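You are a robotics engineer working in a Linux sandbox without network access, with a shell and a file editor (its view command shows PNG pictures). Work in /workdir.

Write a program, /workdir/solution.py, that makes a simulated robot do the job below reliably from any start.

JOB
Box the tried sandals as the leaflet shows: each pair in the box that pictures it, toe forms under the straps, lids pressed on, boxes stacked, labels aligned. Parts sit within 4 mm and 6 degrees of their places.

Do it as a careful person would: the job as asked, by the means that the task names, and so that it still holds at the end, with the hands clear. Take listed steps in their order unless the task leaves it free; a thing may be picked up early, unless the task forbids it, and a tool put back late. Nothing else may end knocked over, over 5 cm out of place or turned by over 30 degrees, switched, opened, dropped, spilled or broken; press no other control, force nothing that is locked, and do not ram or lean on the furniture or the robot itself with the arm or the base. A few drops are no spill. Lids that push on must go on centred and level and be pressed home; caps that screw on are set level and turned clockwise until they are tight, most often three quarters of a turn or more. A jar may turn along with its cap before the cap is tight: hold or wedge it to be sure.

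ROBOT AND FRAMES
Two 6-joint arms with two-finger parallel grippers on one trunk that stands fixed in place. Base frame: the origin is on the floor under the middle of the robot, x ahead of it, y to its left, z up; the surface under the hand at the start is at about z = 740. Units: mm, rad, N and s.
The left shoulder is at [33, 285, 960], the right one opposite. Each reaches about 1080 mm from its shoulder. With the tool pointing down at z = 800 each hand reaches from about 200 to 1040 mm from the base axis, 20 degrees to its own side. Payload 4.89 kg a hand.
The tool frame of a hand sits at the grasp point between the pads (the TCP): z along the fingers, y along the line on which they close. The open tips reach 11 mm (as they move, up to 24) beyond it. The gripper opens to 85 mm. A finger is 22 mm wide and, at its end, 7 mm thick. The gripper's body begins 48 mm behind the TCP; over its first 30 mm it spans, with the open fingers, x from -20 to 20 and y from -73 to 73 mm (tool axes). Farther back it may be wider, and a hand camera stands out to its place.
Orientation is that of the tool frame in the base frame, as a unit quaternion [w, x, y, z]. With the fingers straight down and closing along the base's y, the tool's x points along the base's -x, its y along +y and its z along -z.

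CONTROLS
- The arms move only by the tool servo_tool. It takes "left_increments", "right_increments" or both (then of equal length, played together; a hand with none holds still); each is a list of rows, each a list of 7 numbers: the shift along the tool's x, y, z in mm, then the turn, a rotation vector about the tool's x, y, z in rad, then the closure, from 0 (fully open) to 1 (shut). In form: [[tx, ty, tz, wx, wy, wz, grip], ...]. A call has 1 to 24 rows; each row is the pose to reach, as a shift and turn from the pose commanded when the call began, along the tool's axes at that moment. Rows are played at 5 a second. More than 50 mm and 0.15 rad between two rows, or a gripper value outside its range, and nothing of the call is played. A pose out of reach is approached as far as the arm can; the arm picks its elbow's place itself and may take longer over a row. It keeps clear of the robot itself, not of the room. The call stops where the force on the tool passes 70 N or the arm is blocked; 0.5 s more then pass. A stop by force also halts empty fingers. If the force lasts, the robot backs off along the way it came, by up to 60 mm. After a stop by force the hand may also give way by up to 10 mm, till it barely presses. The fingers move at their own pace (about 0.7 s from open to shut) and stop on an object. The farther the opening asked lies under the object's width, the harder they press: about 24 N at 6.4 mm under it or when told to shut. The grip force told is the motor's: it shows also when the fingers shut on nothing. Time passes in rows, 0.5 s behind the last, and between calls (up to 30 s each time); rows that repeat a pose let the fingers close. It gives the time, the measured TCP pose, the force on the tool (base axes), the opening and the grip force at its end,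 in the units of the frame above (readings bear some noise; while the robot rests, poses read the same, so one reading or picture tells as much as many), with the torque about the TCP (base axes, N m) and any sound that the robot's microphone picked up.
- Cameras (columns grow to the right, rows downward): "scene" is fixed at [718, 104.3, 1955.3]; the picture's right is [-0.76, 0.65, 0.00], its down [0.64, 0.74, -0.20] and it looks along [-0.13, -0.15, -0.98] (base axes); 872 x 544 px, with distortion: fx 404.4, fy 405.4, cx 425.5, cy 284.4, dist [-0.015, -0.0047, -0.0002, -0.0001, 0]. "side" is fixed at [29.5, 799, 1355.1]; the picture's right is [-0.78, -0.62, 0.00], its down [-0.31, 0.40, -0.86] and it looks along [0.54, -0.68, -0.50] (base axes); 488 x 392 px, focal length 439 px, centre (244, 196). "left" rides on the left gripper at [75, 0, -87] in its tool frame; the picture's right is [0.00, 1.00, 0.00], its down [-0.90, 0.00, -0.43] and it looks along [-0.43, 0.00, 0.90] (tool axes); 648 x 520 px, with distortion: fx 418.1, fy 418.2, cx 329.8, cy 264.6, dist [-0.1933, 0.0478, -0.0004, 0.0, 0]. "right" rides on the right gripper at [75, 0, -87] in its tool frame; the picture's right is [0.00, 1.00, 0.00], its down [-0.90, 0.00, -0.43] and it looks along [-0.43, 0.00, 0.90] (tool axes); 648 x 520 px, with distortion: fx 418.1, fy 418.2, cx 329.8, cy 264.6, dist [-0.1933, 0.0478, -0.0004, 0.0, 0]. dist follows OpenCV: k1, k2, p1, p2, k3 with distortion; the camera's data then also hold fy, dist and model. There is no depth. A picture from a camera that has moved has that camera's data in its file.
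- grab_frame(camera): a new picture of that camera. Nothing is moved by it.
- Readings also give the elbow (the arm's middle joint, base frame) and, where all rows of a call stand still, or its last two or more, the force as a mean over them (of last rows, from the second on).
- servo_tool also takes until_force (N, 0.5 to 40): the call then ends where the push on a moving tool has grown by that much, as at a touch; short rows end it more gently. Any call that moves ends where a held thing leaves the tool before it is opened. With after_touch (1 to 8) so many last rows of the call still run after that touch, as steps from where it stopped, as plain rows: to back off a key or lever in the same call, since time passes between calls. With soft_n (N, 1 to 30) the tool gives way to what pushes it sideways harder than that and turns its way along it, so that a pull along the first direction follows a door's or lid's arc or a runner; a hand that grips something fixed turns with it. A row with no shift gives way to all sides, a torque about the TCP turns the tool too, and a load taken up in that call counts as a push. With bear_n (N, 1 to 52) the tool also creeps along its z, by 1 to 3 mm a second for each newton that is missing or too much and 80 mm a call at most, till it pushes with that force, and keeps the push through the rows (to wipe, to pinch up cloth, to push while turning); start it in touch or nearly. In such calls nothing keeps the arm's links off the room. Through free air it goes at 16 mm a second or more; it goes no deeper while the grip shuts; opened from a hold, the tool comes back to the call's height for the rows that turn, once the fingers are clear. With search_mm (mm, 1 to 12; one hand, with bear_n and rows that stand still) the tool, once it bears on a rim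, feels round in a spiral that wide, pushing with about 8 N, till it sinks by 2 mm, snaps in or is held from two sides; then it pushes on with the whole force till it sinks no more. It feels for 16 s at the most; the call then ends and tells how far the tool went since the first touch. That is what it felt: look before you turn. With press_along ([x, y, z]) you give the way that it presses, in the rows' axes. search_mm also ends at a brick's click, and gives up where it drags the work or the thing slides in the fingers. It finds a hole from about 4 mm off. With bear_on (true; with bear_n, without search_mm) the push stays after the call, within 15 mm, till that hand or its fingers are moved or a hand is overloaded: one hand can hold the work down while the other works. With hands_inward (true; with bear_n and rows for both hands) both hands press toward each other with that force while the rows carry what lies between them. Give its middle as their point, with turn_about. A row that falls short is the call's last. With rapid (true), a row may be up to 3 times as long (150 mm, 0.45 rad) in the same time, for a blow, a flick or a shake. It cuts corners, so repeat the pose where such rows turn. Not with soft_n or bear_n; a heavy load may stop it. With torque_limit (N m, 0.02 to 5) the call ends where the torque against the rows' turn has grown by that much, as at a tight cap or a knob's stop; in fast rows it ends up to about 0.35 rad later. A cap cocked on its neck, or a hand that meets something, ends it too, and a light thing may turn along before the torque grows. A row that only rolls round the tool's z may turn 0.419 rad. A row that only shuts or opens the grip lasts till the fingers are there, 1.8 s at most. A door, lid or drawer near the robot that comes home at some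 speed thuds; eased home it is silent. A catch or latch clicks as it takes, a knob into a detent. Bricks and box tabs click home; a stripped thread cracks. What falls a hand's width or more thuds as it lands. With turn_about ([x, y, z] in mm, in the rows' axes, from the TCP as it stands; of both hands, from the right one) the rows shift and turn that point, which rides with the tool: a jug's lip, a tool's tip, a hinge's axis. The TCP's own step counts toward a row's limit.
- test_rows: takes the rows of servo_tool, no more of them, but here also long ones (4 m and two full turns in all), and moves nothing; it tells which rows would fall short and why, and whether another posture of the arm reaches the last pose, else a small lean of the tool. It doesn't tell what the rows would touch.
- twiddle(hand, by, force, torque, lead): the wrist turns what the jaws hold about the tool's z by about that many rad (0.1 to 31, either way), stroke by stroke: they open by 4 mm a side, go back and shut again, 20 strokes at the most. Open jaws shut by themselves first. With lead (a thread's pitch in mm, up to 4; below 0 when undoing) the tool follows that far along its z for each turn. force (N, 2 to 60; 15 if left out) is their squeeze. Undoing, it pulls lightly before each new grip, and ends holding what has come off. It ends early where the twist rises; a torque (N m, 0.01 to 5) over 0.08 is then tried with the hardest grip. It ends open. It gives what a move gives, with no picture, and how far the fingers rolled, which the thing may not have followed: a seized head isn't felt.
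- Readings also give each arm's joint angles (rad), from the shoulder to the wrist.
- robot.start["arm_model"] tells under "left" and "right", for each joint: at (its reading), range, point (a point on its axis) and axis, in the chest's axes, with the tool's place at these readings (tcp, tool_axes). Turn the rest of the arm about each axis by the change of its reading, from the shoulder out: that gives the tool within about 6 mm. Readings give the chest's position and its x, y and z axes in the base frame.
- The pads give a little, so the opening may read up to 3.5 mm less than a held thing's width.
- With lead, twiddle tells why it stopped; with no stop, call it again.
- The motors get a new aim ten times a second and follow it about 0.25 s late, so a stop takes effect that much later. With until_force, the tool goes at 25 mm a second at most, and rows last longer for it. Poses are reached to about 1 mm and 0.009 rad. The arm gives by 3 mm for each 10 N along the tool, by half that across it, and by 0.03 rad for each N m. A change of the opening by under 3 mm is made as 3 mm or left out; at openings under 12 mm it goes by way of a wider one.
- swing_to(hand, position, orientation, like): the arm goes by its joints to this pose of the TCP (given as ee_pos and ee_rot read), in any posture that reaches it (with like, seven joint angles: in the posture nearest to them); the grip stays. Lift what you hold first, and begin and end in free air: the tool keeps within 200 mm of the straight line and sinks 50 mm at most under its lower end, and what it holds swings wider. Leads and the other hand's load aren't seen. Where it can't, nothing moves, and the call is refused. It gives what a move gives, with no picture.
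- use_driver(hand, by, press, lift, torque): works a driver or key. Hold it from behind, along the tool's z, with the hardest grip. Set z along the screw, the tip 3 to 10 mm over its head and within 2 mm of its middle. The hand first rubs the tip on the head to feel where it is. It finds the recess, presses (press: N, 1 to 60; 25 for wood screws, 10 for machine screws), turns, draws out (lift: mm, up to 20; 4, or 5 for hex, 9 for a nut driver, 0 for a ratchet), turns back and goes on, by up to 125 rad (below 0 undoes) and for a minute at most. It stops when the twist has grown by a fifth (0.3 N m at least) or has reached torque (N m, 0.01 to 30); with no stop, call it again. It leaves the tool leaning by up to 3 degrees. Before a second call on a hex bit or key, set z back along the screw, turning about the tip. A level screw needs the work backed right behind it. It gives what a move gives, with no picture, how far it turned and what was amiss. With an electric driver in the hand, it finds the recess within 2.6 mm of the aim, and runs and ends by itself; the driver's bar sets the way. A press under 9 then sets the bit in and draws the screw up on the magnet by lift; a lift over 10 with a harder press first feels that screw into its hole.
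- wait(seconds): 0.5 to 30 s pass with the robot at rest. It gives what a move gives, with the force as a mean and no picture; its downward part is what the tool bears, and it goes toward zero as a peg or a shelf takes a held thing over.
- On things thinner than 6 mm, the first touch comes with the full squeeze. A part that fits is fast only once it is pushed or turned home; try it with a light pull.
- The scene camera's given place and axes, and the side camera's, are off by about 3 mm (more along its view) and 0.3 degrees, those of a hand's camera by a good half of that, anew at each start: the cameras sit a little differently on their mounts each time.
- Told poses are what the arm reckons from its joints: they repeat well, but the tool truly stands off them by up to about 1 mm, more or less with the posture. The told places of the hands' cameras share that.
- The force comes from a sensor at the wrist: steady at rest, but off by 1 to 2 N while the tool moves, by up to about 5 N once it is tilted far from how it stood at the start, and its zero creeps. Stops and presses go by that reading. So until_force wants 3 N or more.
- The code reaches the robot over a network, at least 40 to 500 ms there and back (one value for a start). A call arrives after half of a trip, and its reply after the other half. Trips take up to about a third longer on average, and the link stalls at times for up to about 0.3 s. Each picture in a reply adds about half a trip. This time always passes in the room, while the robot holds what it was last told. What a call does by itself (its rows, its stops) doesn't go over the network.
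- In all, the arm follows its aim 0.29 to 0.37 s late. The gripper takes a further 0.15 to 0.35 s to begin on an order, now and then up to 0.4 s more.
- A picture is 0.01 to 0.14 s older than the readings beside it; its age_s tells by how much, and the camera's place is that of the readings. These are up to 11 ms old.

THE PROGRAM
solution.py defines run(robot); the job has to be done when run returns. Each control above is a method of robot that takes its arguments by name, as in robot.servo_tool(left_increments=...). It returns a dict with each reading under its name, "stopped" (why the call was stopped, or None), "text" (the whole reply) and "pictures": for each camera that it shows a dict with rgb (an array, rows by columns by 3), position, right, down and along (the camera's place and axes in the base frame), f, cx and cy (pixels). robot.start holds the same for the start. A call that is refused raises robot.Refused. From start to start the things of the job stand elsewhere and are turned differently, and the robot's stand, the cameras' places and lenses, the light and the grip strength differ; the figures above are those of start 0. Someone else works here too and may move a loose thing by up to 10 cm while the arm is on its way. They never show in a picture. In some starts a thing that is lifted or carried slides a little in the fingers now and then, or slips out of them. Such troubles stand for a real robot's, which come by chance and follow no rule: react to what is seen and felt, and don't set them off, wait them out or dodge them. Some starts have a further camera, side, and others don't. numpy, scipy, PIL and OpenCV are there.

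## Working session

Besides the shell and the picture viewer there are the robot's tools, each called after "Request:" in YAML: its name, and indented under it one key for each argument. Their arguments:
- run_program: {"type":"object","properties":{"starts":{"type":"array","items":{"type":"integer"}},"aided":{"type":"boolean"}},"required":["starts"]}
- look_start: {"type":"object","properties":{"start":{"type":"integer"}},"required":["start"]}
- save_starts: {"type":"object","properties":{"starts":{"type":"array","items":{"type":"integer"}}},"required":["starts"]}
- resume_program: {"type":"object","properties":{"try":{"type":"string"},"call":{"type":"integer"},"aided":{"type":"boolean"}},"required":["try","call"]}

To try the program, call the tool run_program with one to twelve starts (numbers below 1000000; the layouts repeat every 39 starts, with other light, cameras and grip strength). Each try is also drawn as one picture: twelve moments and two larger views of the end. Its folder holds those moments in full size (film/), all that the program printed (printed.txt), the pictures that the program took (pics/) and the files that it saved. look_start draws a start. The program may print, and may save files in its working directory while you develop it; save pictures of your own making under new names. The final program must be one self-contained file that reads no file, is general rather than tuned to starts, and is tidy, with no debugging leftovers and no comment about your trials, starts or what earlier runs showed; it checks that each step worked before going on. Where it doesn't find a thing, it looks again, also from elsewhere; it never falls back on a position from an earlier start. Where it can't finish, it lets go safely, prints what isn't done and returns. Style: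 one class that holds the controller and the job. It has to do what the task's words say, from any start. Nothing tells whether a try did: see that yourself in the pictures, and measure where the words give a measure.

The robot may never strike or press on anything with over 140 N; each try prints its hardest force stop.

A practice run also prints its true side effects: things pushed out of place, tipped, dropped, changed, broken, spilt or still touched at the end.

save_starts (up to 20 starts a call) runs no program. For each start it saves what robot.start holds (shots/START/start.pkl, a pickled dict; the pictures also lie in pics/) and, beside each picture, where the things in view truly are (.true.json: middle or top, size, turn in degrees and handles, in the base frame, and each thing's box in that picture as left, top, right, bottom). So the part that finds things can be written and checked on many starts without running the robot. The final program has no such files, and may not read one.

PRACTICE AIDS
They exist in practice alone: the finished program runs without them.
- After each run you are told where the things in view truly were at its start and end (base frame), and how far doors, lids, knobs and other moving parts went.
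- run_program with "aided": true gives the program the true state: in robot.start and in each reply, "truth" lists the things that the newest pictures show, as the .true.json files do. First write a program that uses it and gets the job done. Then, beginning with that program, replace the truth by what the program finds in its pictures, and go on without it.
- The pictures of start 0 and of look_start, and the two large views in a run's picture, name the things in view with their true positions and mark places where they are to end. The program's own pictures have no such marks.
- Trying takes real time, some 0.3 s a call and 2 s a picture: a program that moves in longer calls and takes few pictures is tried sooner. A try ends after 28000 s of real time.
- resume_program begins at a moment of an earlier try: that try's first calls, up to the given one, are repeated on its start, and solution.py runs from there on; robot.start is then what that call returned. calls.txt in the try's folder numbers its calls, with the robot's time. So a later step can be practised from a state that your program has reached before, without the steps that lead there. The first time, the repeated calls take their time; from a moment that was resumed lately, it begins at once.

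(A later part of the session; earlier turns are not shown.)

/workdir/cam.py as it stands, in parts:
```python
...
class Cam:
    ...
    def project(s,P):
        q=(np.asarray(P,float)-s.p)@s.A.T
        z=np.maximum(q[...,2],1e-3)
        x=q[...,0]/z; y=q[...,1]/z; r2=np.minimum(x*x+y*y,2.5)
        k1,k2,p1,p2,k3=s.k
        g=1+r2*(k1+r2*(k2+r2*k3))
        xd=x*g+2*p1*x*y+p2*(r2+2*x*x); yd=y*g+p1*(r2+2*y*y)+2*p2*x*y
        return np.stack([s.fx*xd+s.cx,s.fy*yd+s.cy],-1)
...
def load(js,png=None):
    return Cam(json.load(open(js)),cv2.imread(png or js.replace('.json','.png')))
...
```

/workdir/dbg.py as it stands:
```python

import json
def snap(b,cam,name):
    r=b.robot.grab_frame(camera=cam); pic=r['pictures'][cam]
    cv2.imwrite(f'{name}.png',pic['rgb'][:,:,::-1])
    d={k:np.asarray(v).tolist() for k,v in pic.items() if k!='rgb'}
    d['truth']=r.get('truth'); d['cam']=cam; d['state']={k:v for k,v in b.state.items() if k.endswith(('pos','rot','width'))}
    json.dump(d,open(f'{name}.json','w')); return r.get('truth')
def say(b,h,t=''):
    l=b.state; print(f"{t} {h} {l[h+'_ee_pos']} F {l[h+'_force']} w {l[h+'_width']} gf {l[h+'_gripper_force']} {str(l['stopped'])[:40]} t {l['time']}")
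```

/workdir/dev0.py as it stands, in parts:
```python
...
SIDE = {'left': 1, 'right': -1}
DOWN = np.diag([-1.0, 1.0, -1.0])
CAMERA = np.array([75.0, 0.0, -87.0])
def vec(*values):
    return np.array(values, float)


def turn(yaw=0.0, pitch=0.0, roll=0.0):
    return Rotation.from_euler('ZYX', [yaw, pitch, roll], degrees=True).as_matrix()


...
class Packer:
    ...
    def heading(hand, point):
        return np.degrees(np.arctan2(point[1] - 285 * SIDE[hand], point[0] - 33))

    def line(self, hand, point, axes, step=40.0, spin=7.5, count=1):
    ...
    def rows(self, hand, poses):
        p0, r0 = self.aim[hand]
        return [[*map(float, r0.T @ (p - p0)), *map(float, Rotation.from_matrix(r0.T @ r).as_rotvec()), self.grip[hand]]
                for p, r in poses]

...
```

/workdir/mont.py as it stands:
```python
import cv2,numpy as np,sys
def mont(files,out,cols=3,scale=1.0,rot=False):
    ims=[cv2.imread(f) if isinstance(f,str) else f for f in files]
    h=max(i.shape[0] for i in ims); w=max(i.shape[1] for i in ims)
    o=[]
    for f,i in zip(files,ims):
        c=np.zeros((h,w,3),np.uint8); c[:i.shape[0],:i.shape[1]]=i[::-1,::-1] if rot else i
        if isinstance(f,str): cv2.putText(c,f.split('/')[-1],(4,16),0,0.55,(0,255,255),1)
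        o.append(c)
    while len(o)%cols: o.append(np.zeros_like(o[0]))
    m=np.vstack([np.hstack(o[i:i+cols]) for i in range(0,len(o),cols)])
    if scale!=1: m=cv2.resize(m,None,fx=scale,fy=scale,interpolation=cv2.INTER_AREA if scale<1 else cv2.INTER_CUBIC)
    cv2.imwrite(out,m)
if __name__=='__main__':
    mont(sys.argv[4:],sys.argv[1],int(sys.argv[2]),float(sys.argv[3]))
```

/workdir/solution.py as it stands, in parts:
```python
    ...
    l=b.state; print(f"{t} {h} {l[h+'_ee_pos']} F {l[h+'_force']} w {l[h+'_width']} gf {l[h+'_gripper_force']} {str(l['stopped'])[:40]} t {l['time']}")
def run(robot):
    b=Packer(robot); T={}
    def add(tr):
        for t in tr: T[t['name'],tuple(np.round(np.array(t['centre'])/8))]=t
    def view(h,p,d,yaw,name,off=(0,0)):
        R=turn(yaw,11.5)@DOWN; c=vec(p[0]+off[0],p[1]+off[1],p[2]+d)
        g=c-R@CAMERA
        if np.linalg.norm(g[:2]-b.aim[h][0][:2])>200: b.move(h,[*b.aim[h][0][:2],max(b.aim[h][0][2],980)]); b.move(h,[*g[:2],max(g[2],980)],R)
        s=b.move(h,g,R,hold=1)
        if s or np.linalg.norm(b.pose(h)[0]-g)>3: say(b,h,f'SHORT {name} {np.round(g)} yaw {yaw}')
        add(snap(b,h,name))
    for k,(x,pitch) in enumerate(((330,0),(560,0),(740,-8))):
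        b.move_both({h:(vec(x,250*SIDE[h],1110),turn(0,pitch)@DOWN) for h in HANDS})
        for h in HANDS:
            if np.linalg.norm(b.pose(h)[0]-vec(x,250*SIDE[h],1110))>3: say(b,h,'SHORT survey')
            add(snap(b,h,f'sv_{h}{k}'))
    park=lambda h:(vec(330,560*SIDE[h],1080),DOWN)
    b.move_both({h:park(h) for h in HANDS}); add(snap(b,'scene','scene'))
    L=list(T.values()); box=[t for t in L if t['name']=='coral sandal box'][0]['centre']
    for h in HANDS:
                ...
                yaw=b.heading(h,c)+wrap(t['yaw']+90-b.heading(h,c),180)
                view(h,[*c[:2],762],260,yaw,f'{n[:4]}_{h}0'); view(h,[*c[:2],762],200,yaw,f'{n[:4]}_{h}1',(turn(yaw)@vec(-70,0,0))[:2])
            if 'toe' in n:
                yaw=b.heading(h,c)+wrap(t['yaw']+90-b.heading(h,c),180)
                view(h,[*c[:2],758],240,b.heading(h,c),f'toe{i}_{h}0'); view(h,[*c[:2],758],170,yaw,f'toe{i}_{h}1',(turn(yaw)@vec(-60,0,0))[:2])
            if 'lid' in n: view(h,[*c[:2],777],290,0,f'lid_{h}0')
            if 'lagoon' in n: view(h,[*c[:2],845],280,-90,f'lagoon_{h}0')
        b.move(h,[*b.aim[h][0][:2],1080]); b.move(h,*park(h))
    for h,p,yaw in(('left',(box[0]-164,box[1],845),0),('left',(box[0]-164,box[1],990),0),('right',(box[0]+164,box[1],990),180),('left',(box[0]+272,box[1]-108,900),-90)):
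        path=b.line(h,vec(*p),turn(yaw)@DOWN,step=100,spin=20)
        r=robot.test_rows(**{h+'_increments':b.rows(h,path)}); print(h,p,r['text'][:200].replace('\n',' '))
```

Request:
run_program:
  starts: [1,38]
  aided: true

```text
start 1: the program ran to its end; ended at 156 s after 97 calls; force stops 0; side effects: none; picture: runs/020_start1/film.png
truly, at the start (base frame, mm): coral slide sandal middle [317.0, -563.0, 774.0], turned 88.0 degrees; toe form middle [592.0, 321.0, 758.0], turned -54.0 degrees; coral slide sandal middle [387.0, 171.0, 775.0], turned 177.0 degrees; toe form middle [434.0, -476.0, 758.0], turned 165.0 degrees; lagoon sandal box middle [390.0, -213.0, 797.0], turned -90.0 degrees; teal cross-strap sandal middle [363.0, 303.0, 774.0], turned 162.0 degrees; toe form middle [727.0, 295.0, 758.0], turned 28.0 degrees; teal cross-strap sandal middle [387.0, -380.0, 774.0], turned 3.0 degrees; toe form middle [687.0, -534.0, 758.0], turned 165.0 degrees; navy box lid middle [662.0, 67.0, 763.0], turned -180.0 degrees; navy box lid middle [662.0, -277.0, 763.0], turned -180.0 degrees; coral sandal box middle [390.0, 3.0, 797.0], turned -90.0 degrees; number one cube middle [530.0, -634.0, 754.0], turned -88.0 degrees; number nine cube middle [592.0, -634.0, 754.0], turned -89.0 degrees; number three cube middle [654.0, -634.0, 754.0], turned -92.0 degrees; returns board middle [490.0, -105.0, 744.0], turned -90.0 degrees
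truly, at the end (base frame, mm): coral slide sandal middle [317.0, -563.0, 774.0], turned 88.0 degrees; toe form middle [592.0, 321.0, 758.0], turned -54.0 degrees; coral slide sandal middle [387.0, 171.0, 775.0], turned 177.0 degrees; toe form middle [434.0, -476.0, 758.0], turned 165.0 degrees; lagoon sandal box middle [390.0, -213.0, 797.0], turned -90.0 degrees; teal cross-strap sandal middle [363.0, 303.0, 774.0], turned 162.0 degrees; toe form middle [727.0, 295.0, 758.0], turned 28.0 degrees; teal cross-strap sandal middle [387.0, -380.0, 774.0], turned 3.0 degrees; toe form middle [687.0, -534.0, 758.0], turned 165.0 degrees; navy box lid middle [662.0, 67.0, 763.0], turned -180.0 degrees; navy box lid middle [662.0, -277.0, 763.0], turned -180.0 degrees; number one cube middle [530.0, -634.0, 754.0], turned -88.0 degrees; number nine cube middle [530.0, -696.0, 754.0], turned -94.0 degrees; number nine cube middle [592.0, -634.0, 754.0], turned -89.0 degrees; number two cube middle [530.0, -758.0, 754.0], turned -85.0 degrees; number two cube middle [592.0, -696.0, 754.0], turned -98.0 degrees
left (226.0, 3.0, 845) every row is in reach
left (226.0, 3.0, 990) every row is in reach
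right (554.0, 3.0, 990) right hand would fall short: row 9 (row 9: joint 6 at its end (1 is at the shoulder); short by 7.0 mm and 0.576 rad; another posture of the arm reaches the last pose)
left (662.0, -105.0, 900) every row is in reach

start 38: the program ran to its end; ended at 143 s after 100 calls; force stops 0; side effects: none; picture: runs/020_start38/film.png
truly, at the start (base frame, mm): coral slide sandal middle [501.0, -405.0, 774.0], turned -143.0 degrees; toe form middle [765.0, 458.0, 758.0], turned -47.0 degrees; coral slide sandal middle [587.0, 320.0, 775.0], turned 177.0 degrees; toe form middle [759.0, -353.0, 758.0], turned 56.0 degrees; lagoon sandal box middle [590.0, -63.0, 797.0], turned -90.0 degrees; teal cross-strap sandal middle [563.0, 430.0, 774.0], turned -177.0 degrees; toe form middle [905.0, 458.0, 758.0], turned -70.0 degrees; teal cross-strap sandal middle [587.0, -230.0, 774.0], turned 3.0 degrees; toe form middle [927.0, -369.0, 758.0], turned -10.0 degrees; navy box lid middle [862.0, 217.0, 763.0], turned 180.0 degrees; navy box lid middle [862.0, -127.0, 763.0], turned 180.0 degrees; coral sandal box middle [590.0, 153.0, 797.0], turned -90.0 degrees; returns board middle [690.0, 45.0, 744.0], turned -90.0 degrees
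truly, at the end (base frame, mm): coral slide sandal middle [501.0, -405.0, 774.0], turned -143.0 degrees; toe form middle [765.0, 458.0, 758.0], turned -47.0 degrees; coral slide sandal middle [587.0, 320.0, 775.0], turned 177.0 degrees; toe form middle [759.0, -353.0, 758.0], turned 56.0 degrees; lagoon sandal box middle [590.0, -63.0, 797.0], turned -90.0 degrees; teal cross-strap sandal middle [563.0, 430.0, 774.0], turned -177.0 degrees; toe form middle [905.0, 458.0, 758.0], turned -70.0 degrees; teal cross-strap sandal middle [587.0, -230.0, 774.0], turned 3.0 degrees; toe form middle [927.0, -369.0, 758.0], turned -10.0 degrees; navy box lid middle [862.0, 217.0, 763.0], turned 180.0 degrees; navy box lid middle [862.0, -127.0, 763.0], turned 180.0 degrees
SHORT toe6_left0 [960. 469. 898.] yaw 11.221454614371458 left [894.7, 460.4, 974.0] F [-0.5, -0.5, -0.4] w 85.3 gf 0.0 None t 56.8
SHORT lid_left0 [918. 217. 967.] yaw 0 left [901.3, 387.5, 957.9] F [-0.6, -0.8, -0.4] w 85.3 gf 0.1 None t 65.3
SHORT box_right1 [ 646.  153. 1075.] yaw 0 right [594.0, 203.4, 1028.1] F [0.4, -0.3, -0.3] w 85.3 gf 0.0 None t 80.7
SHORT toe8_right0 [ 983. -374.  898.] yaw -5.367736847156145 right [889.6, -343.6, 977.8] F [-0.1, 1.0, 0.2] w 85.3 gf 0.1 None t 129.2
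SHORT lid_right0 [ 918. -127.  967.] yaw 0 right [921.9, -339.8, 978.2] F [0.8, -0.3, 0.4] w 85.3 gf 0.1 None t 136.4
left (426.0, 153.0, 845) every row is in reach
left (426.0, 153.0, 990) every row is in reach
right (754.0, 153.0, 990) right hand would fall short: row 9 (row 9: joint 3 at its end (1 is at the shoulder); short by 20.0 mm and 1.152 rad; no clear posture reaches the last pose from here; it does with the tool turned by 
left (862.0, 45.0, 900) every row is in reach
```

```bash
cd /workdir; python - <<'EOF'
import pickle,numpy as np
s=pickle.load(open('shots/2/start.pkl','rb'))
for h in('left','right'):
    m=s['arm_model'][h]
    print(h,type(m)); 
    for k,v in (m.items() if isinstance(m,dict) else enumerate(m)):
        if isinstance(v,list) and isinstance(v[0],dict):
            for j in v: print('  ',j)
        else: print(' ',k,v)
print([k for k in s])
EOF
tail -4 runs/020_start38/printed.txt
for i in $(seq 0 38); do python - <<EOF
import pickle
s=pickle.load(open('shots/$i/start.pkl','rb')); print($i,s['chest position'],s['chest axes'][0],s['arm_model']['left']['joints'][1]['point'] if 'joints' in s['arm_model']['left'] else '', list(s['pictures']))
EOF
done 2>&1 | head -8
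```

```text
left <class 'dict'>
  at [0.33493, 0.1864, 0.0, 1.53833, 1.72561, 1.5701, 0.33598]
  range [[-2.96706, 2.96706], [-1.65806, 1.95477], [0.0, 0.0], [0.03491, 2.86234], [-1.15192, 4.76475], [-2.96706, 2.96706], [-3.05433, 3.05433]]
  point [[60.0, 420.0, 0.0], [14.6, 289.7, 0.0], [14.6, 289.7, 0.0], [132.1, 387.5, 417.6], [497.9, 260.2, 357.5], [456.2, 140.2, 357.5], [550.7, 107.3, 257.6]]
  axis [[0.0, 0.0, -1.0], [0.3287, 0.9444, 0.0], [0.0, 0.0, 0.0], [0.3287, 0.9444, 0.0], [-0.3287, -0.9444, 0.0], [0.9444, -0.3287, 0.0008], [-0.0006, 0.0009, 1.0]]
  slides [False, False, False, False, False, False, False]
  tcp [550.8, 107.1, 115.6]
  tool_axes [[-1.0, -0.001, -0.0006], [-0.001, 1.0, -0.0009], [0.0006, -0.0009, -1.0]]
right <class 'dict'>
  at [-0.05445, 0.04503, 0.0, 1.67744, 1.72421, 1.57237, -0.05655]
  range [[-2.96706, 2.96706], [-1.65806, 1.95477], [0.0, 0.0], [0.03491, 2.86234], [-1.15192, 4.76475], [-2.96706, 2.96706], [-3.05433, 3.05433]]
  point [[60.0, -420.0, 0.0], [67.5, -282.2, 0.0], [67.5, -282.2, 0.0], [79.5, -414.1, 424.6], [466.4, -435.1, 365.3], [473.3, -308.3, 365.3], [573.3, -313.9, 265.5]]
  axis [[0.0, 0.0, 1.0], [0.0544, 0.9985, 0.0], [0.0, 0.0, 0.0], [0.0544, 0.9985, 0.0], [-0.0544, -0.9985, 0.0], [-0.9985, 0.0544, -0.0017], [0.0016, -0.0017, -1.0]]
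  slides [False, False, False, False, False, False, False]
  tcp [573.6, -314.1, 123.5]
  tool_axes [[-1.0, -0.0022, -0.0016], [-0.0022, 1.0, -0.0017], [0.0016, -0.0017, -1.0]]
['stopped', 'text', 'time', 'left_ee_pos', 'left_ee_rot', 'left_force', 'left_torque', 'left_width', 'left_gripper_force', 'left_joint angles', 'left_elbow', 'right_ee_pos', 'right_ee_rot', 'right_force', 'right_torque', 'right_width', 'right_gripper_force', 'right_joint angles', 'right_elbow', 'chest position', 'chest axes', 'pictures', 'arm_model']
left (426.0, 153.0, 845) every row is in reach
left (426.0, 153.0, 990) every row is in reach
right (754.0, 153.0, 990) right hand would fall short: row 9 (row 9: joint 3 at its end (1 is at the shoulder); short by 20.0 mm and 1.152 rad; no clear posture reaches the last pose from here; it does with the tool turned by 
left (862.0, 45.0, 900) every row is in reach
0 [0.0, -0.1, 960.1] [1.0, 0.0, 0.0]  ['scene', 'right', 'left', 'side']
1 [-0.0, 0.1, 960.0] [1.0, 0.0004, 0.0]  ['scene', 'right', 'left', 'side']
2 [-0.2, 0.0, 959.9] [1.0, 0.0004, 0.0]  ['scene', 'right', 'left', 'side']
3 [0.1, 0.0, 959.9] [1.0, 0.0, 0.0]  ['scene', 'right', 'left', 'side']
4 [0.1, -0.2, 960.1] [1.0, 0.0, 0.0]  ['scene', 'right', 'left', 'side']
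5 [-0.0, -0.1, 960.0] [1.0, 0.0004, 0.0]  ['scene', 'right', 'left', 'side']
6 [0.0, 0.2, 959.9] [1.0, 0.0, 0.0]  ['scene', 'right', 'left', 'side']
7 [-0.2, -0.0, 960.1] [1.0, 0.0, 0.0]  ['scene', 'right', 'left', 'side']
```

```bash
cd /workdir
python - <<'EOF'
import cv2,numpy as np
from mont import mont
a=cv2.imread('tmp/leaf.png'); print(a.shape)
g=lambda i:(255*(i/255.)**0.6).astype('u1')
ims=[cv2.resize(g(cv2.imread(f'tmp/{n}.png')),(480,480),interpolation=cv2.INTER_AREA) for n in('p4','p8')]
a=cv2.resize(g(a),(int(a.shape[1]*480/a.shape[0]),480),interpolation=cv2.INTER_AREA)
cv2.imwrite('tmp/a.png',np.hstack(ims+[a]))
EOF
```

```text
(900, 1290, 3)
```

View /workdir/tmp/a.png

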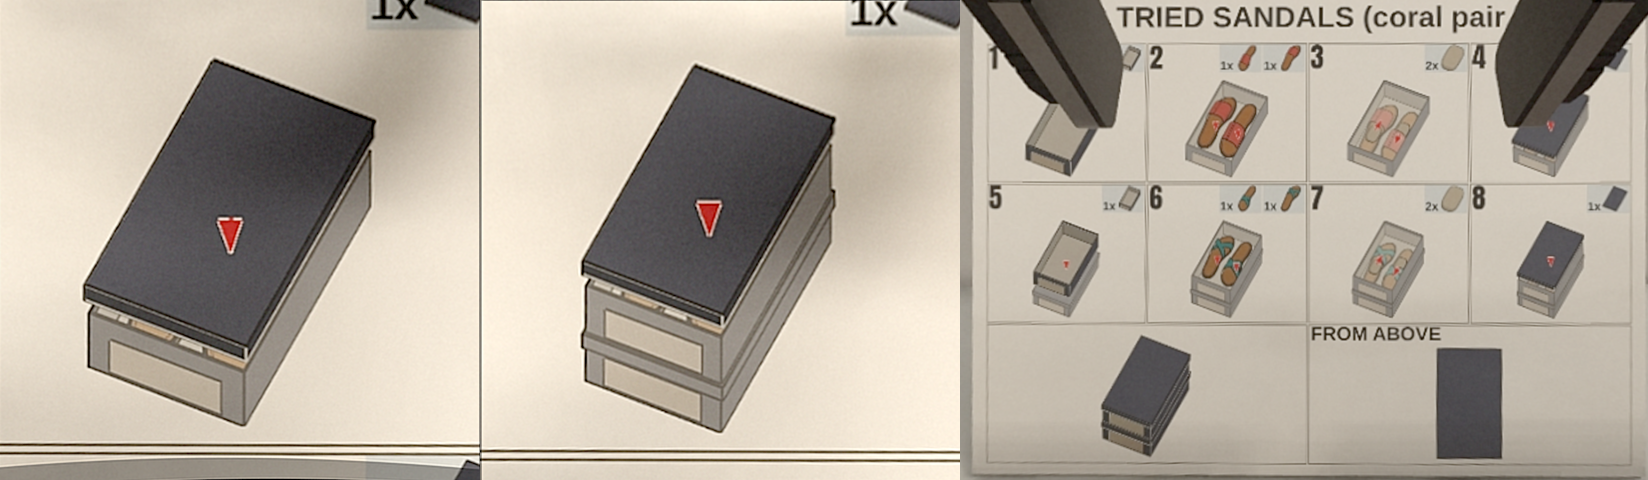

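```bash
cd /workdir; python - <<'EOF'
s=open('dev0.py').read()
s=s.replace('''        return np.degrees(np.arctan2(point[1] - 285 * SIDE[hand], point[0] - 33))
''','''        x, y = point[0] - 60, point[1] - 420 * SIDE[hand]
        return np.degrees(np.arctan2(y, x) + SIDE[hand] * np.arcsin(133 / max(np.hypot(x, y), 140)))

    @staticmethod
    def spare_reach(hand, point):
        radius = np.hypot(point[0] - 60, point[1] - 420 * SIDE[hand])
        return 816 - np.hypot(np.sqrt(max(radius ** 2 - 133 ** 2, 0)) - 100, point[2] + 242 - 960)

    def reachable(self, hand, point):
        point = vec(*point)
        while self.spare_reach(hand, point) < 20:
            point -= turn(self.heading(hand, point)) @ vec(5, 0, 0)
        return point
''')
open('dev0.py','w').write(s)
t=open('solution.py').read(); t=t[t.index('def run(robot)'):]
t=t.replace("""        R=turn(yaw,11.5)@DOWN; c=vec(p[0]+off[0],p[1]+off[1],p[2]+d)
        g=c-R@CAMERA
""","""        R=turn(yaw)@DOWN; c=vec(p[0]+off[0],p[1]+off[1],p[2]+d)-turn(yaw)@vec(d*0.18,0,0)
        g=b.reachable(h,c-R@CAMERA)
""").replace("((330,0),(560,0),(740,-8))","((330,0),(560,0),(760,-6))")
t=t[:t.index("    for h,p,yaw in(('left'")]+"""    for h,p,yaw in(('right',(box[0]-164,box[1],845),0),('right',(box[0]-164,box[1],975),0),('left',(box[0]+164,box[1],975),-180),('left',(box[0]-164,box[1],845),0)):
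        path=b.line(h,vec(*p),turn(yaw)@DOWN,step=100,spin=20)
        r=robot.test_rows(**{h+'_increments':b.rows(h,path)})
        if 'every' not in r['text']: print(h,p,r['text'][:200])
"""
open('collect.txt','w').write(t)
open('solution.py','w').write(s+open('dbg.py').read()+t)
EOF
```

```text
(no output)
```

Request:
run_program:
  starts: [7,19,23,33,4,32,38,10]
  aided: true

```text
start 7: the program ran to its end; ended at 151 s after 99 calls; force stops 0; side effects: none; picture: runs/021_start7/film.png
truly, at the start (base frame, mm): coral slide sandal middle [493.0, -461.0, 773.0], turned -10.0 degrees; toe form middle [735.0, 385.0, 758.0], turned -174.0 degrees; coral slide sandal middle [537.0, 270.0, 775.0], turned 177.0 degrees; toe form middle [732.0, -458.0, 756.0], turned -56.0 degrees; lagoon sandal box middle [540.0, -113.0, 797.0], turned -90.0 degrees; teal cross-strap sandal middle [554.0, 427.0, 774.0], turned -4.0 degrees; toe form middle [842.0, 416.0, 758.0], turned -89.0 degrees; teal cross-strap sandal middle [537.0, -280.0, 774.0], turned 3.0 degrees; toe form middle [830.0, -452.0, 756.0], turned 6.0 degrees; navy box lid middle [812.0, 167.0, 763.0], turned 180.0 degrees; navy box lid middle [812.0, -177.0, 763.0], turned 180.0 degrees; coral sandal box middle [540.0, 103.0, 797.0], turned -90.0 degrees; returns board middle [640.0, -5.0, 744.0], turned -90.0 degrees; number one cube middle [680.0, -534.0, 754.0], turned -88.0 degrees; number nine cube middle [742.0, -534.0, 754.0], turned -89.0 degrees; number nine cube middle [680.0, -596.0, 754.0], turned -94.0 degrees
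truly, at the end (base frame, mm): coral slide sandal middle [493.0, -461.0, 773.0], turned -10.0 degrees; toe form middle [735.0, 385.0, 758.0], turned -174.0 degrees; coral slide sandal middle [537.0, 270.0, 775.0], turned 177.0 degrees; toe form middle [732.0, -458.0, 756.0], turned -56.0 degrees; lagoon sandal box middle [540.0, -113.0, 797.0], turned -90.0 degrees; teal cross-strap sandal middle [554.0, 427.0, 774.0], turned -4.0 degrees; toe form middle [842.0, 416.0, 758.0], turned -89.0 degrees; teal cross-strap sandal middle [537.0, -280.0, 774.0], turned 3.0 degrees; toe form middle [830.0, -452.0, 756.0], turned 6.0 degrees; navy box lid middle [812.0, 167.0, 763.0], turned 180.0 degrees; navy box lid middle [812.0, -177.0, 763.0], turned 180.0 degrees

start 19: the program ran to its end; ended at 128 s after 97 calls; force stops 0; side effects: none; picture: runs/021_start19/film.png
truly, at the start (base frame, mm): coral slide sandal middle [382.0, -512.0, 774.0], turned 129.0 degrees; toe form middle [546.0, 345.0, 758.0], turned -104.0 degrees; coral slide sandal middle [387.0, 221.0, 775.0], turned 177.0 degrees; toe form middle [542.0, -498.0, 758.0], turned -132.0 degrees; lagoon sandal box middle [390.0, -163.0, 797.0], turned -90.0 degrees; teal cross-strap sandal middle [340.0, 362.0, 774.0], turned -180.0 degrees; toe form middle [690.0, 394.0, 756.0], turned 20.0 degrees; teal cross-strap sandal middle [387.0, -330.0, 774.0], turned 3.0 degrees; toe form middle [690.0, -445.0, 758.0], turned -174.0 degrees; navy box lid middle [662.0, 117.0, 763.0], turned -180.0 degrees; navy box lid middle [662.0, -227.0, 763.0], turned -180.0 degrees; coral sandal box middle [390.0, 53.0, 797.0], turned -90.0 degrees; number one cube middle [530.0, -584.0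, 754.0], turned -88.0 degrees; returns board middle [490.0, -55.0, 744.0], turned -90.0 degrees; number nine cube middle [592.0, -584.0, 754.0], turned -89.0 degrees; number three cube middle [654.0, -584.0, 754.0], turned -92.0 degrees
truly, at the end (base frame, mm): coral slide sandal middle [382.0, -512.0, 774.0], turned 129.0 degrees; toe form middle [546.0, 345.0, 758.0], turned -104.0 degrees; coral slide sandal middle [387.0, 221.0, 775.0], turned 177.0 degrees; toe form middle [542.0, -498.0, 758.0], turned -132.0 degrees; lagoon sandal box middle [390.0, -163.0, 797.0], turned -90.0 degrees; teal cross-strap sandal middle [340.0, 362.0, 774.0], turned -180.0 degrees; toe form middle [690.0, 394.0, 756.0], turned 20.0 degrees; teal cross-strap sandal middle [387.0, -330.0, 774.0], turned 3.0 degrees; toe form middle [690.0, -445.0, 758.0], turned -174.0 degrees; navy box lid middle [662.0, 117.0, 763.0], turned -180.0 degrees; navy box lid middle [662.0, -227.0, 763.0], turned -180.0 degrees; number one cube middle [530.0, -584.0, 754.0], turned -88.0 degrees; number nine cube middle [530.0, -646.0, 754.0], turned -94.0 degrees; number two cube middle [530.0, -708.0, 754.0], turned -85.0 degrees; number nine cube middle [592.0, -584.0, 754.0], turned -89.0 degrees; number two cube middle [592.0, -646.0, 754.0], turned -98.0 degrees

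start 23: the program ran to its end; ended at 138 s after 98 calls; force stops 0; side effects: none; picture: runs/021_start23/film.png
truly, at the start (base frame, mm): coral slide sandal middle [502.0, -412.0, 774.0], turned 56.0 degrees; toe form middle [666.0, 419.0, 758.0], turned 0.0 degrees; coral slide sandal middle [466.0, 303.0, 775.0], turned -180.0 degrees; toe form middle [656.0, -407.0, 756.0], turned -65.0 degrees; lagoon sandal box middle [490.0, -63.0, 797.0], turned -90.0 degrees; teal cross-strap sandal middle [478.0, 464.0, 774.0], turned -20.0 degrees; toe form middle [812.0, 457.0, 758.0], turned 154.0 degrees; teal cross-strap sandal middle [429.0, -219.0, 774.0], turned -174.0 degrees; toe form middle [870.0, -359.0, 755.0], turned 172.0 degrees; navy box lid middle [762.0, 217.0, 763.0], turned 180.0 degrees; navy box lid middle [762.0, -127.0, 763.0], turned 180.0 degrees; coral sandal box middle [490.0, 153.0, 797.0], turned -90.0 degrees; returns board middle [590.0, 45.0, 744.0], turned -90.0 degrees; number nine cube middle [692.0, -484.0, 754.0], turned -89.0 degrees; number one cube middle [630.0, -484.0, 754.0], turned -88.0 degrees; number three cube middle [754.0, -484.0, 754.0], turned -92.0 degrees
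truly, at the end (base frame, mm): coral slide sandal middle [502.0, -412.0, 774.0], turned 56.0 degrees; toe form middle [666.0, 419.0, 758.0], turned 0.0 degrees; coral slide sandal middle [466.0, 303.0, 775.0], turned -180.0 degrees; toe form middle [656.0, -407.0, 756.0], turned -65.0 degrees; lagoon sandal box middle [490.0, -63.0, 797.0], turned -90.0 degrees; teal cross-strap sandal middle [478.0, 464.0, 774.0], turned -20.0 degrees; toe form middle [812.0, 457.0, 758.0], turned 154.0 degrees; teal cross-strap sandal middle [429.0, -219.0, 774.0], turned -174.0 degrees; toe form middle [870.0, -359.0, 755.0], turned 172.0 degrees; navy box lid middle [762.0, 217.0, 763.0], turned 180.0 degrees; navy box lid middle [762.0, -127.0, 763.0], turned 180.0 degrees; number nine cube middle [630.0, -546.0, 754.0], turned -94.0 degrees; number two cube middle [630.0, -608.0, 754.0], turned -85.0 degrees; number one cube middle [630.0, -484.0, 754.0], turned -88.0 degrees

start 33: the program ran to its end; ended at 131 s after 95 calls; force stops 0; side effects: none; picture: runs/021_start33/film.png
truly, at the start (base frame, mm): coral slide sandal middle [360.0, -457.0, 774.0], turned -151.0 degrees; toe form middle [581.0, 417.0, 758.0], turned -69.0 degrees; coral slide sandal middle [437.0, 270.0, 775.0], turned 177.0 degrees; toe form middle [549.0, -450.0, 757.0], turned -48.0 degrees; lagoon sandal box middle [440.0, -113.0, 797.0], turned -90.0 degrees; teal cross-strap sandal middle [413.0, 380.0, 774.0], turned -177.0 degrees; toe form middle [797.0, 402.0, 758.0], turned 178.0 degrees; teal cross-strap sandal middle [437.0, -280.0, 774.0], turned 3.0 degrees; toe form middle [785.0, -455.0, 756.0], turned 82.0 degrees; navy box lid middle [712.0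, 167.0, 763.0], turned 180.0 degrees; navy box lid middle [712.0, -177.0, 763.0], turned 180.0 degrees; coral sandal box middle [440.0, 103.0, 797.0], turned -90.0 degrees; returns board middle [540.0, -5.0, 744.0], turned -90.0 degrees; number one cube middle [580.0, -534.0, 754.0], turned -88.0 degrees; number nine cube middle [642.0, -534.0, 754.0], turned -89.0 degrees; number three cube middle [704.0, -534.0, 754.0], turned -92.0 degrees
truly, at the end (base frame, mm): coral slide sandal middle [360.0, -457.0, 774.0], turned -151.0 degrees; toe form middle [581.0, 417.0, 758.0], turned -69.0 degrees; coral slide sandal middle [437.0, 270.0, 775.0], turned 177.0 degrees; toe form middle [549.0, -450.0, 757.0], turned -48.0 degrees; lagoon sandal box middle [440.0, -113.0, 797.0], turned -90.0 degrees; teal cross-strap sandal middle [413.0, 380.0, 774.0], turned -177.0 degrees; toe form middle [797.0, 402.0, 758.0], turned 178.0 degrees; teal cross-strap sandal middle [437.0, -280.0, 774.0], turned 3.0 degrees; toe form middle [785.0, -455.0, 756.0], turned 82.0 degrees; navy box lid middle [712.0, 167.0, 763.0], turned 180.0 degrees; navy box lid middle [712.0, -177.0, 763.0], turned 180.0 degrees; number one cube middle [580.0, -534.0, 754.0], turned -88.0 degrees; number nine cube middle [580.0, -596.0, 754.0], turned -94.0 degrees; number two cube middle [580.0, -658.0, 754.0], turned -85.0 degrees; number nine cube middle [580.0, -720.0, 754.0], turned -90.0 degrees

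start 4: the program ran to its end; ended at 137 s after 100 calls; force stops 0; side effects: none; picture: runs/021_start4/film.png
truly, at the start (base frame, mm): coral slide sandal middle [529.0, -305.0, 775.0], turned 176.0 degrees; toe form middle [710.0, 501.0, 758.0], turned -49.0 degrees; coral slide sandal middle [537.0, 370.0, 775.0], turned 177.0 degrees; toe form middle [720.0, -340.0, 758.0], turned -121.0 degrees; lagoon sandal box middle [540.0, -13.0, 797.0], turned -90.0 degrees; teal cross-strap sandal middle [483.0, 502.0, 774.0], turned -5.0 degrees; toe form middle [891.0, 481.0, 758.0], turned -93.0 degrees; teal cross-strap sandal middle [537.0, -180.0, 774.0], turned 3.0 degrees; toe form middle [820.0, -352.0, 757.0], turned 155.0 degrees; navy box lid middle [812.0, 267.0, 763.0], turned 180.0 degrees; navy box lid middle [812.0, -77.0, 763.0], turned 180.0 degrees; number one cube middle [680.0, -434.0, 754.0], turned -88.0 degrees; number nine cube middle [742.0, -434.0, 754.0], turned -89.0 degrees; coral sandal box middle [540.0, 203.0, 797.0], turned -90.0 degrees; number three cube middle [804.0, -434.0, 754.0], turned -92.0 degrees; number nine cube middle [680.0, -496.0, 754.0], turned -94.0 degrees
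truly, at the end (base frame, mm): coral slide sandal middle [529.0, -305.0, 775.0], turned 176.0 degrees; toe form middle [710.0, 501.0, 758.0], turned -49.0 degrees; coral slide sandal middle [537.0, 370.0, 775.0], turned 177.0 degrees; toe form middle [720.0, -340.0, 758.0], turned -121.0 degrees; lagoon sandal box middle [540.0, -13.0, 797.0], turned -90.0 degrees; teal cross-strap sandal middle [483.0, 502.0, 774.0], turned -5.0 degrees; toe form middle [891.0, 481.0, 758.0], turned -93.0 degrees; teal cross-strap sandal middle [537.0, -180.0, 774.0], turned 3.0 degrees; toe form middle [820.0, -352.0, 757.0], turned 155.0 degrees; navy box lid middle [812.0, 267.0, 763.0], turned 180.0 degrees; navy box lid middle [812.0, -77.0, 763.0], turned 180.0 degrees

start 32: the program ran to its end; ended at 170 s after 101 calls; force stops 0; side effects: none; picture: runs/021_start32/film.png
truly, at the start (base frame, mm): coral slide sandal middle [363.0, -290.0, 775.0], turned -3.0 degrees; toe form middle [581.0, 524.0, 758.0], turned -122.0 degrees; coral slide sandal middle [387.0, 370.0, 775.0], turned 177.0 degrees; toe form middle [569.0, -359.0, 755.0], turned -155.0 degrees; lagoon sandal box middle [390.0, -13.0, 797.0], turned -90.0 degrees; teal cross-strap sandal middle [383.0, 495.0, 774.0], turned -178.0 degrees; toe form middle [718.0, 475.0, 758.0], turned 46.0 degrees; teal cross-strap sandal middle [387.0, -180.0, 774.0], turned 3.0 degrees; toe form middle [755.0, -353.0, 757.0], turned -72.0 degrees; navy box lid middle [662.0, 267.0, 763.0], turned 180.0 degrees; navy box lid middle [662.0, -77.0, 763.0], turned 180.0 degrees; coral sandal box middle [390.0, 203.0, 797.0], turned -90.0 degrees; returns board middle [490.0, 95.0, 744.0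], turned -90.0 degrees; number one cube middle [530.0, -434.0, 754.0], turned -88.0 degrees; number nine cube middle [592.0, -434.0, 754.0], turned -89.0 degrees; number three cube middle [654.0, -434.0, 754.0], turned -92.0 degrees
truly, at the end (base frame, mm): coral slide sandal middle [363.0, -290.0, 775.0], turned -3.0 degrees; toe form middle [581.0, 524.0, 758.0], turned -122.0 degrees; coral slide sandal middle [387.0, 370.0, 775.0], turned 177.0 degrees; toe form middle [569.0, -359.0, 755.0], turned -155.0 degrees; lagoon sandal box middle [390.0, -13.0, 797.0], turned -90.0 degrees; teal cross-strap sandal middle [383.0, 495.0, 774.0], turned -178.0 degrees; toe form middle [718.0, 475.0, 758.0], turned 46.0 degrees; teal cross-strap sandal middle [387.0, -180.0, 774.0], turned 3.0 degrees; toe form middle [755.0, -353.0, 757.0], turned -72.0 degrees; navy box lid middle [662.0, 267.0, 763.0], turned 180.0 degrees; navy box lid middle [662.0, -77.0, 763.0], turned 180.0 degrees; number two cube middle [530.0, -558.0, 754.0], turned -85.0 degrees; number nine cube middle [530.0, -620.0, 754.0], turned -90.0 degrees; number nine cube middle [530.0, -496.0, 754.0], turned -94.0 degrees; number one cube middle [530.0, -434.0, 754.0], turned -88.0 degrees; number one cube middle [592.0, -558.0, 754.0], turned -95.0 degrees
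right (226.0, 203.0, 975) right hand would fall short: row 8 (row 8: the arm would meet the other arm; short by 23.0 mm and 0.0 rad; no clear posture reaches the last pose from here; it does with the tool turned by [0.0, 0.524

start 38: the program ran to its end; ended at 148 s after 98 calls; force stops 0; side effects: none; picture: runs/021_start38/film.png
truly, at the start (base frame, mm): coral slide sandal middle [501.0, -405.0, 774.0], turned -143.0 degrees; toe form middle [765.0, 458.0, 758.0], turned -47.0 degrees; coral slide sandal middle [587.0, 320.0, 775.0], turned 177.0 degrees; toe form middle [759.0, -353.0, 758.0], turned 56.0 degrees; lagoon sandal box middle [590.0, -63.0, 797.0], turned -90.0 degrees; teal cross-strap sandal middle [563.0, 430.0, 774.0], turned -177.0 degrees; toe form middle [905.0, 458.0, 758.0], turned -70.0 degrees; teal cross-strap sandal middle [587.0, -230.0, 774.0], turned 3.0 degrees; toe form middle [927.0, -369.0, 758.0], turned -10.0 degrees; navy box lid middle [862.0, 217.0, 763.0], turned 180.0 degrees; navy box lid middle [862.0, -127.0, 763.0], turned 180.0 degrees; coral sandal box middle [590.0, 153.0, 797.0], turned -90.0 degrees; returns board middle [690.0, 45.0, 744.0], turned -90.0 degrees
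truly, at the end (base frame, mm): coral slide sandal middle [501.0, -405.0, 774.0], turned -143.0 degrees; toe form middle [765.0, 458.0, 758.0], turned -47.0 degrees; coral slide sandal middle [587.0, 320.0, 775.0], turned 177.0 degrees; toe form middle [759.0, -353.0, 758.0], turned 56.0 degrees; lagoon sandal box middle [590.0, -63.0, 797.0], turned -90.0 degrees; teal cross-strap sandal middle [563.0, 430.0, 774.0], turned -177.0 degrees; toe form middle [905.0, 458.0, 758.0], turned -70.0 degrees; teal cross-strap sandal middle [587.0, -230.0, 774.0], turned 3.0 degrees; toe form middle [927.0, -369.0, 758.0], turned -10.0 degrees; navy box lid middle [862.0, 217.0, 763.0], turned 180.0 degrees; navy box lid middle [862.0, -127.0, 763.0], turned 180.0 degrees

start 10: the program ran to its end; ended at 176 s after 98 calls; force stops 0; side effects: none; picture: runs/021_start10/film.png
truly, at the start (base frame, mm): coral slide sandal middle [518.0, -554.0, 774.0], turned 42.0 degrees; toe form middle [690.0, 343.0, 756.0], turned 2.0 degrees; coral slide sandal middle [537.0, 171.0, 775.0], turned 177.0 degrees; toe form middle [695.0, -489.0, 758.0], turned -116.0 degrees; lagoon sandal box middle [540.0, -213.0, 797.0], turned -90.0 degrees; teal cross-strap sandal middle [495.0, 297.0, 774.0], turned 2.0 degrees; toe form middle [839.0, 326.0, 758.0], turned 13.0 degrees; teal cross-strap sandal middle [537.0, -380.0, 774.0], turned 3.0 degrees; toe form middle [859.0, -557.0, 755.0], turned -164.0 degrees; navy box lid middle [812.0, 67.0, 763.0], turned -180.0 degrees; navy box lid middle [812.0, -277.0, 763.0], turned -180.0 degrees; coral sandal box middle [540.0, 3.0, 797.0], turned -90.0 degrees; returns board middle [640.0, -105.0, 744.0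], turned -90.0 degrees; number one cube middle [680.0, -634.0, 754.0], turned -88.0 degrees; number nine cube middle [742.0, -634.0, 754.0], turned -89.0 degrees; number nine cube middle [680.0, -696.0, 754.0], turned -94.0 degrees
truly, at the end (base frame, mm): coral slide sandal middle [518.0, -554.0, 774.0], turned 42.0 degrees; toe form middle [690.0, 343.0, 756.0], turned 2.0 degrees; coral slide sandal middle [537.0, 171.0, 775.0], turned 177.0 degrees; toe form middle [695.0, -489.0, 758.0], turned -116.0 degrees; lagoon sandal box middle [540.0, -213.0, 797.0], turned -90.0 degrees; teal cross-strap sandal middle [495.0, 297.0, 774.0], turned 2.0 degrees; toe form middle [839.0, 326.0, 758.0], turned 13.0 degrees; teal cross-strap sandal middle [537.0, -380.0, 774.0], turned 3.0 degrees; toe form middle [859.0, -557.0, 755.0], turned -164.0 degrees; navy box lid middle [812.0, 67.0, 763.0], turned -180.0 degrees; navy box lid middle [812.0, -277.0, 763.0], turned -180.0 degrees
```

```bash
cd /workdir
python - <<'EOF'
from mont import mont
F=[f'runs/021_start{s}/sv_{h}.png' for s,h in((7,'right1'),(19,'right0'),(23,'left1'),(33,'right1'),(4,'left1'),(32,'right1'),(38,'right2'),(10,'left2'),(10,'right2'),(19,'left1'),(23,'right1'),(32,'left0'))]
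mont(F,'tmp/a.png',4,0.62)
EOF
```

```text
(no output)
```

View /workdir/tmp/a.png

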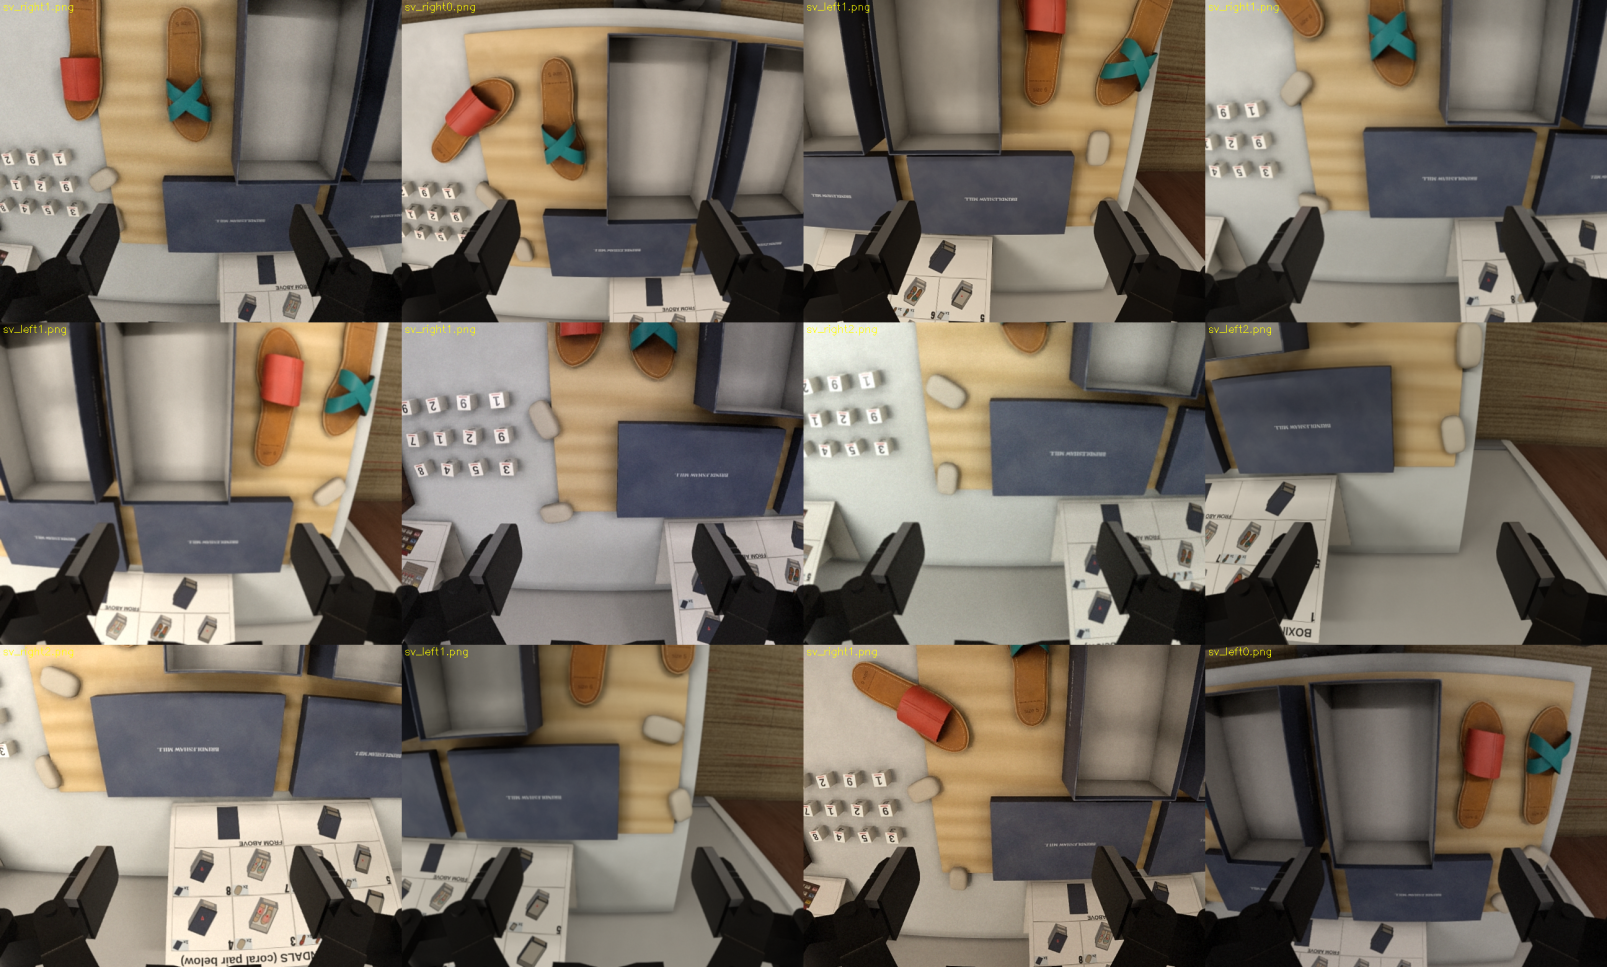

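```bash
cd /workdir; cat > stats.py <<'EOF'
from cam import *; import glob,collections
from scipy.spatial.transform import Rotation as Rot
def Rz(a): return Rot.from_euler('z',a,degrees=True).as_matrix()
rng=np.random.default_rng(0)
def pts(t):
    c=np.array(t['centre'],float); n=t['name']; u=rng.uniform(-1,1,(40,3))
    def P(ctr,half,z,yaw=t['yaw']):
        p=c+(np.array([*ctr,0])+u*np.array([*half,0]))@Rz(yaw).T; p[:,2]=z; return p
    if n=='toe form': return {'form':P((0,0),(20,9),c[2]+9)}
    if n=='coral slide sandal': return {'coral':P((35,0),(20,12),797),'sole':P((-70,0),(20,12),764)}
    if n.startswith('teal'): return {'teal':P((33,0),(5,5),795),'sole':P((-70,0),(20,12),764)}
    if 'lid' in n: return {'navy':P((50,0),(25,120),777)}
    if 'box' in n: return {'inside':P((0,0),(40,100),753)}
    if 'board' in n: return {'wood':np.vstack([P((395,110),(30,130),749),P((-395,110),(30,130),749)]),'table':P((480,-100),(15,100),740)}
    return {}
for d in sorted(glob.glob('runs/021_*')):
  for h in('left','right'):
    S=collections.defaultdict(list)
    for f in glob.glob(d+f'/*_{h}*.json'):
        c=load(f); j=json.load(open(f)); im=cv2.GaussianBlur(c.rgb.astype('f4'),(0,0),1)
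        for t in j['truth']:
            for k,p in pts(t).items():
                uv=c.project(p).round().astype(int); ok=(uv[:,0]>5)&(uv[:,0]<640)&(uv[:,1]>5)&(uv[:,1]<300)
                if ok.sum()>15 and np.linalg.norm(c.p[:2]-p[ok].mean(0)[:2])<(c.p[2]-760)*(.25 if k=='inside' else .6):
                    b,g,r=np.log(im[uv[ok,1],uv[ok,0]].T+4); S[k].append(np.median([r-g,b-g,g],axis=1))
    ref=np.median(S['inside'],0)
    print(d[-7:],h[0],'ref %.2f %.2f sd %.3f %.3f|'%(*ref[:2],*np.std(S['inside'],0)[:2]),' '.join(f"{k[:4]} {np.median(S[k],0)[0]-ref[0]:.2f},{np.median(S[k],0)[1]-ref[1]:.2f},{np.exp(np.median(S[k],0)[2]):.0f}" for k in('form','wood','table','sole','coral','teal','navy') if S[k]),'fsd',np.round(np.std(S['form'],0)[:2],3))
EOF
python stats.py
```

```text
start10 l ref 0.03 -0.08 sd 0.001 0.000| form 0.04,-0.08,161 wood 0.14,-0.29,142 sole 0.37,-0.65,91 cora 0.77,-0.15,82 teal -1.10,0.05,120 navy -0.07,0.20,74 fsd [0.003 0.003]
start10 r ref 0.05 -0.08 sd 0.001 0.002| form 0.03,-0.07,218 sole 0.39,-0.60,112 cora 0.82,-0.19,88 teal -1.01,0.04,141 navy -0.06,0.18,105 fsd [0.001 0.003]
start19 l ref 0.03 -0.07 sd 0.001 0.002| form 0.04,-0.07,160 wood 0.13,-0.28,153 sole 0.46,-0.77,84 cora 0.80,-0.16,83 teal -0.69,0.05,131 navy -0.08,0.21,71 fsd [0.003 0.005]
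start19 r ref 0.06 -0.08 sd 0.002 0.003| form 0.03,-0.07,176 wood 0.12,-0.25,161 sole 0.41,-0.57,100 cora 0.85,-0.16,74 teal -1.13,0.06,123 navy -0.07,0.20,80 fsd [0.003 0.005]
start23 l ref 0.06 -0.11 sd 0.004 0.005| form 0.04,-0.08,167 wood 0.12,-0.28,155 sole 0.47,-0.84,80 cora 0.73,-0.16,87 teal -1.06,0.04,123 navy -0.05,0.18,80 fsd [0.001 0.002]
start23 r ref 0.10 -0.13 sd 0.003 0.003| form 0.02,-0.06,165 wood 0.12,-0.27,157 tabl 0.01,-0.02,128 sole 0.39,-0.65,88 cora 0.88,-0.21,61 teal -0.73,0.06,125 navy -0.06,0.20,71 fsd [0.007 0.01 ]
start32 l ref 0.05 -0.04 sd 0.001 0.001| form 0.04,-0.08,135 sole 0.45,-0.72,70 cora 0.75,-0.12,75 teal -0.56,0.05,106 navy -0.08,0.21,61 fsd [0.003 0.004]
start32 r ref 0.04 -0.01 sd 0.001 0.003| form 0.04,-0.07,167 wood 0.12,-0.25,167 tabl -0.02,0.02,190 sole 0.45,-0.67,79 cora 0.89,-0.18,73 teal -1.27,0.06,115 navy -0.08,0.23,69 fsd [0.003 0.003]
start33 l ref 0.03 -0.06 sd 0.001 0.001| form 0.04,-0.08,179 wood 0.12,-0.27,182 sole 0.43,-0.69,100 cora 0.71,-0.12,99 teal -0.77,0.04,149 navy -0.07,0.18,87 fsd [0.003 0.007]
start33 r ref 0.04 -0.07 sd 0.001 0.003| form 0.03,-0.07,177 wood 0.13,-0.27,166 tabl -0.02,0.02,195 sole 0.42,-0.65,97 cora 0.78,-0.15,86 teal -1.09,0.05,120 navy -0.08,0.19,82 fsd [0.004 0.008]
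start38 l ref 0.01 -0.06 sd 0.001 0.001| form 0.04,-0.08,174 wood 0.12,-0.27,160 sole 0.44,-0.72,94 cora 0.73,-0.13,97 teal -0.78,0.04,132 navy -0.07,0.17,89 fsd [0.001 0.003]
start38 r ref 0.01 -0.06 sd 0.001 0.003| form 0.04,-0.06,187 wood 0.11,-0.22,195 tabl -0.02,0.01,229 sole 0.40,-0.57,115 cora 0.75,-0.15,109 teal -1.20,0.05,135 navy -0.07,0.19,87 fsd [0.003 0.008]
_start4 l ref 0.05 -0.07 sd 0.000 0.001| form 0.04,-0.07,207 sole 0.44,-0.74,106 cora 0.69,-0.11,111 teal -1.07,0.04,146 navy -0.06,0.17,102 fsd [0.002 0.005]
_start4 r ref 0.07 -0.11 sd 0.001 0.002| form 0.03,-0.06,189 wood 0.12,-0.27,175 tabl -0.02,0.02,215 sole 0.43,-0.68,102 cora 0.79,-0.18,91 teal -1.20,0.05,125 navy -0.06,0.19,72 fsd [0.001 0.004]
_start7 l ref -0.00 -0.06 sd 0.001 0.001| form 0.04,-0.08,166 wood 0.11,-0.23,123 sole 0.44,-0.74,93 cora 0.72,-0.12,84 teal -1.22,0.05,111 navy -0.08,0.20,73 fsd [0.002 0.003]
_start7 r ref 0.04 -0.06 sd 0.001 0.003| form 0.04,-0.07,160 wood 0.12,-0.26,169 tabl 0.43,-0.21,96 sole 0.43,-0.68,95 cora 0.86,-0.20,70 teal -1.15,0.05,120 navy -0.08,0.21,67 fsd [0.002 0.003]
```

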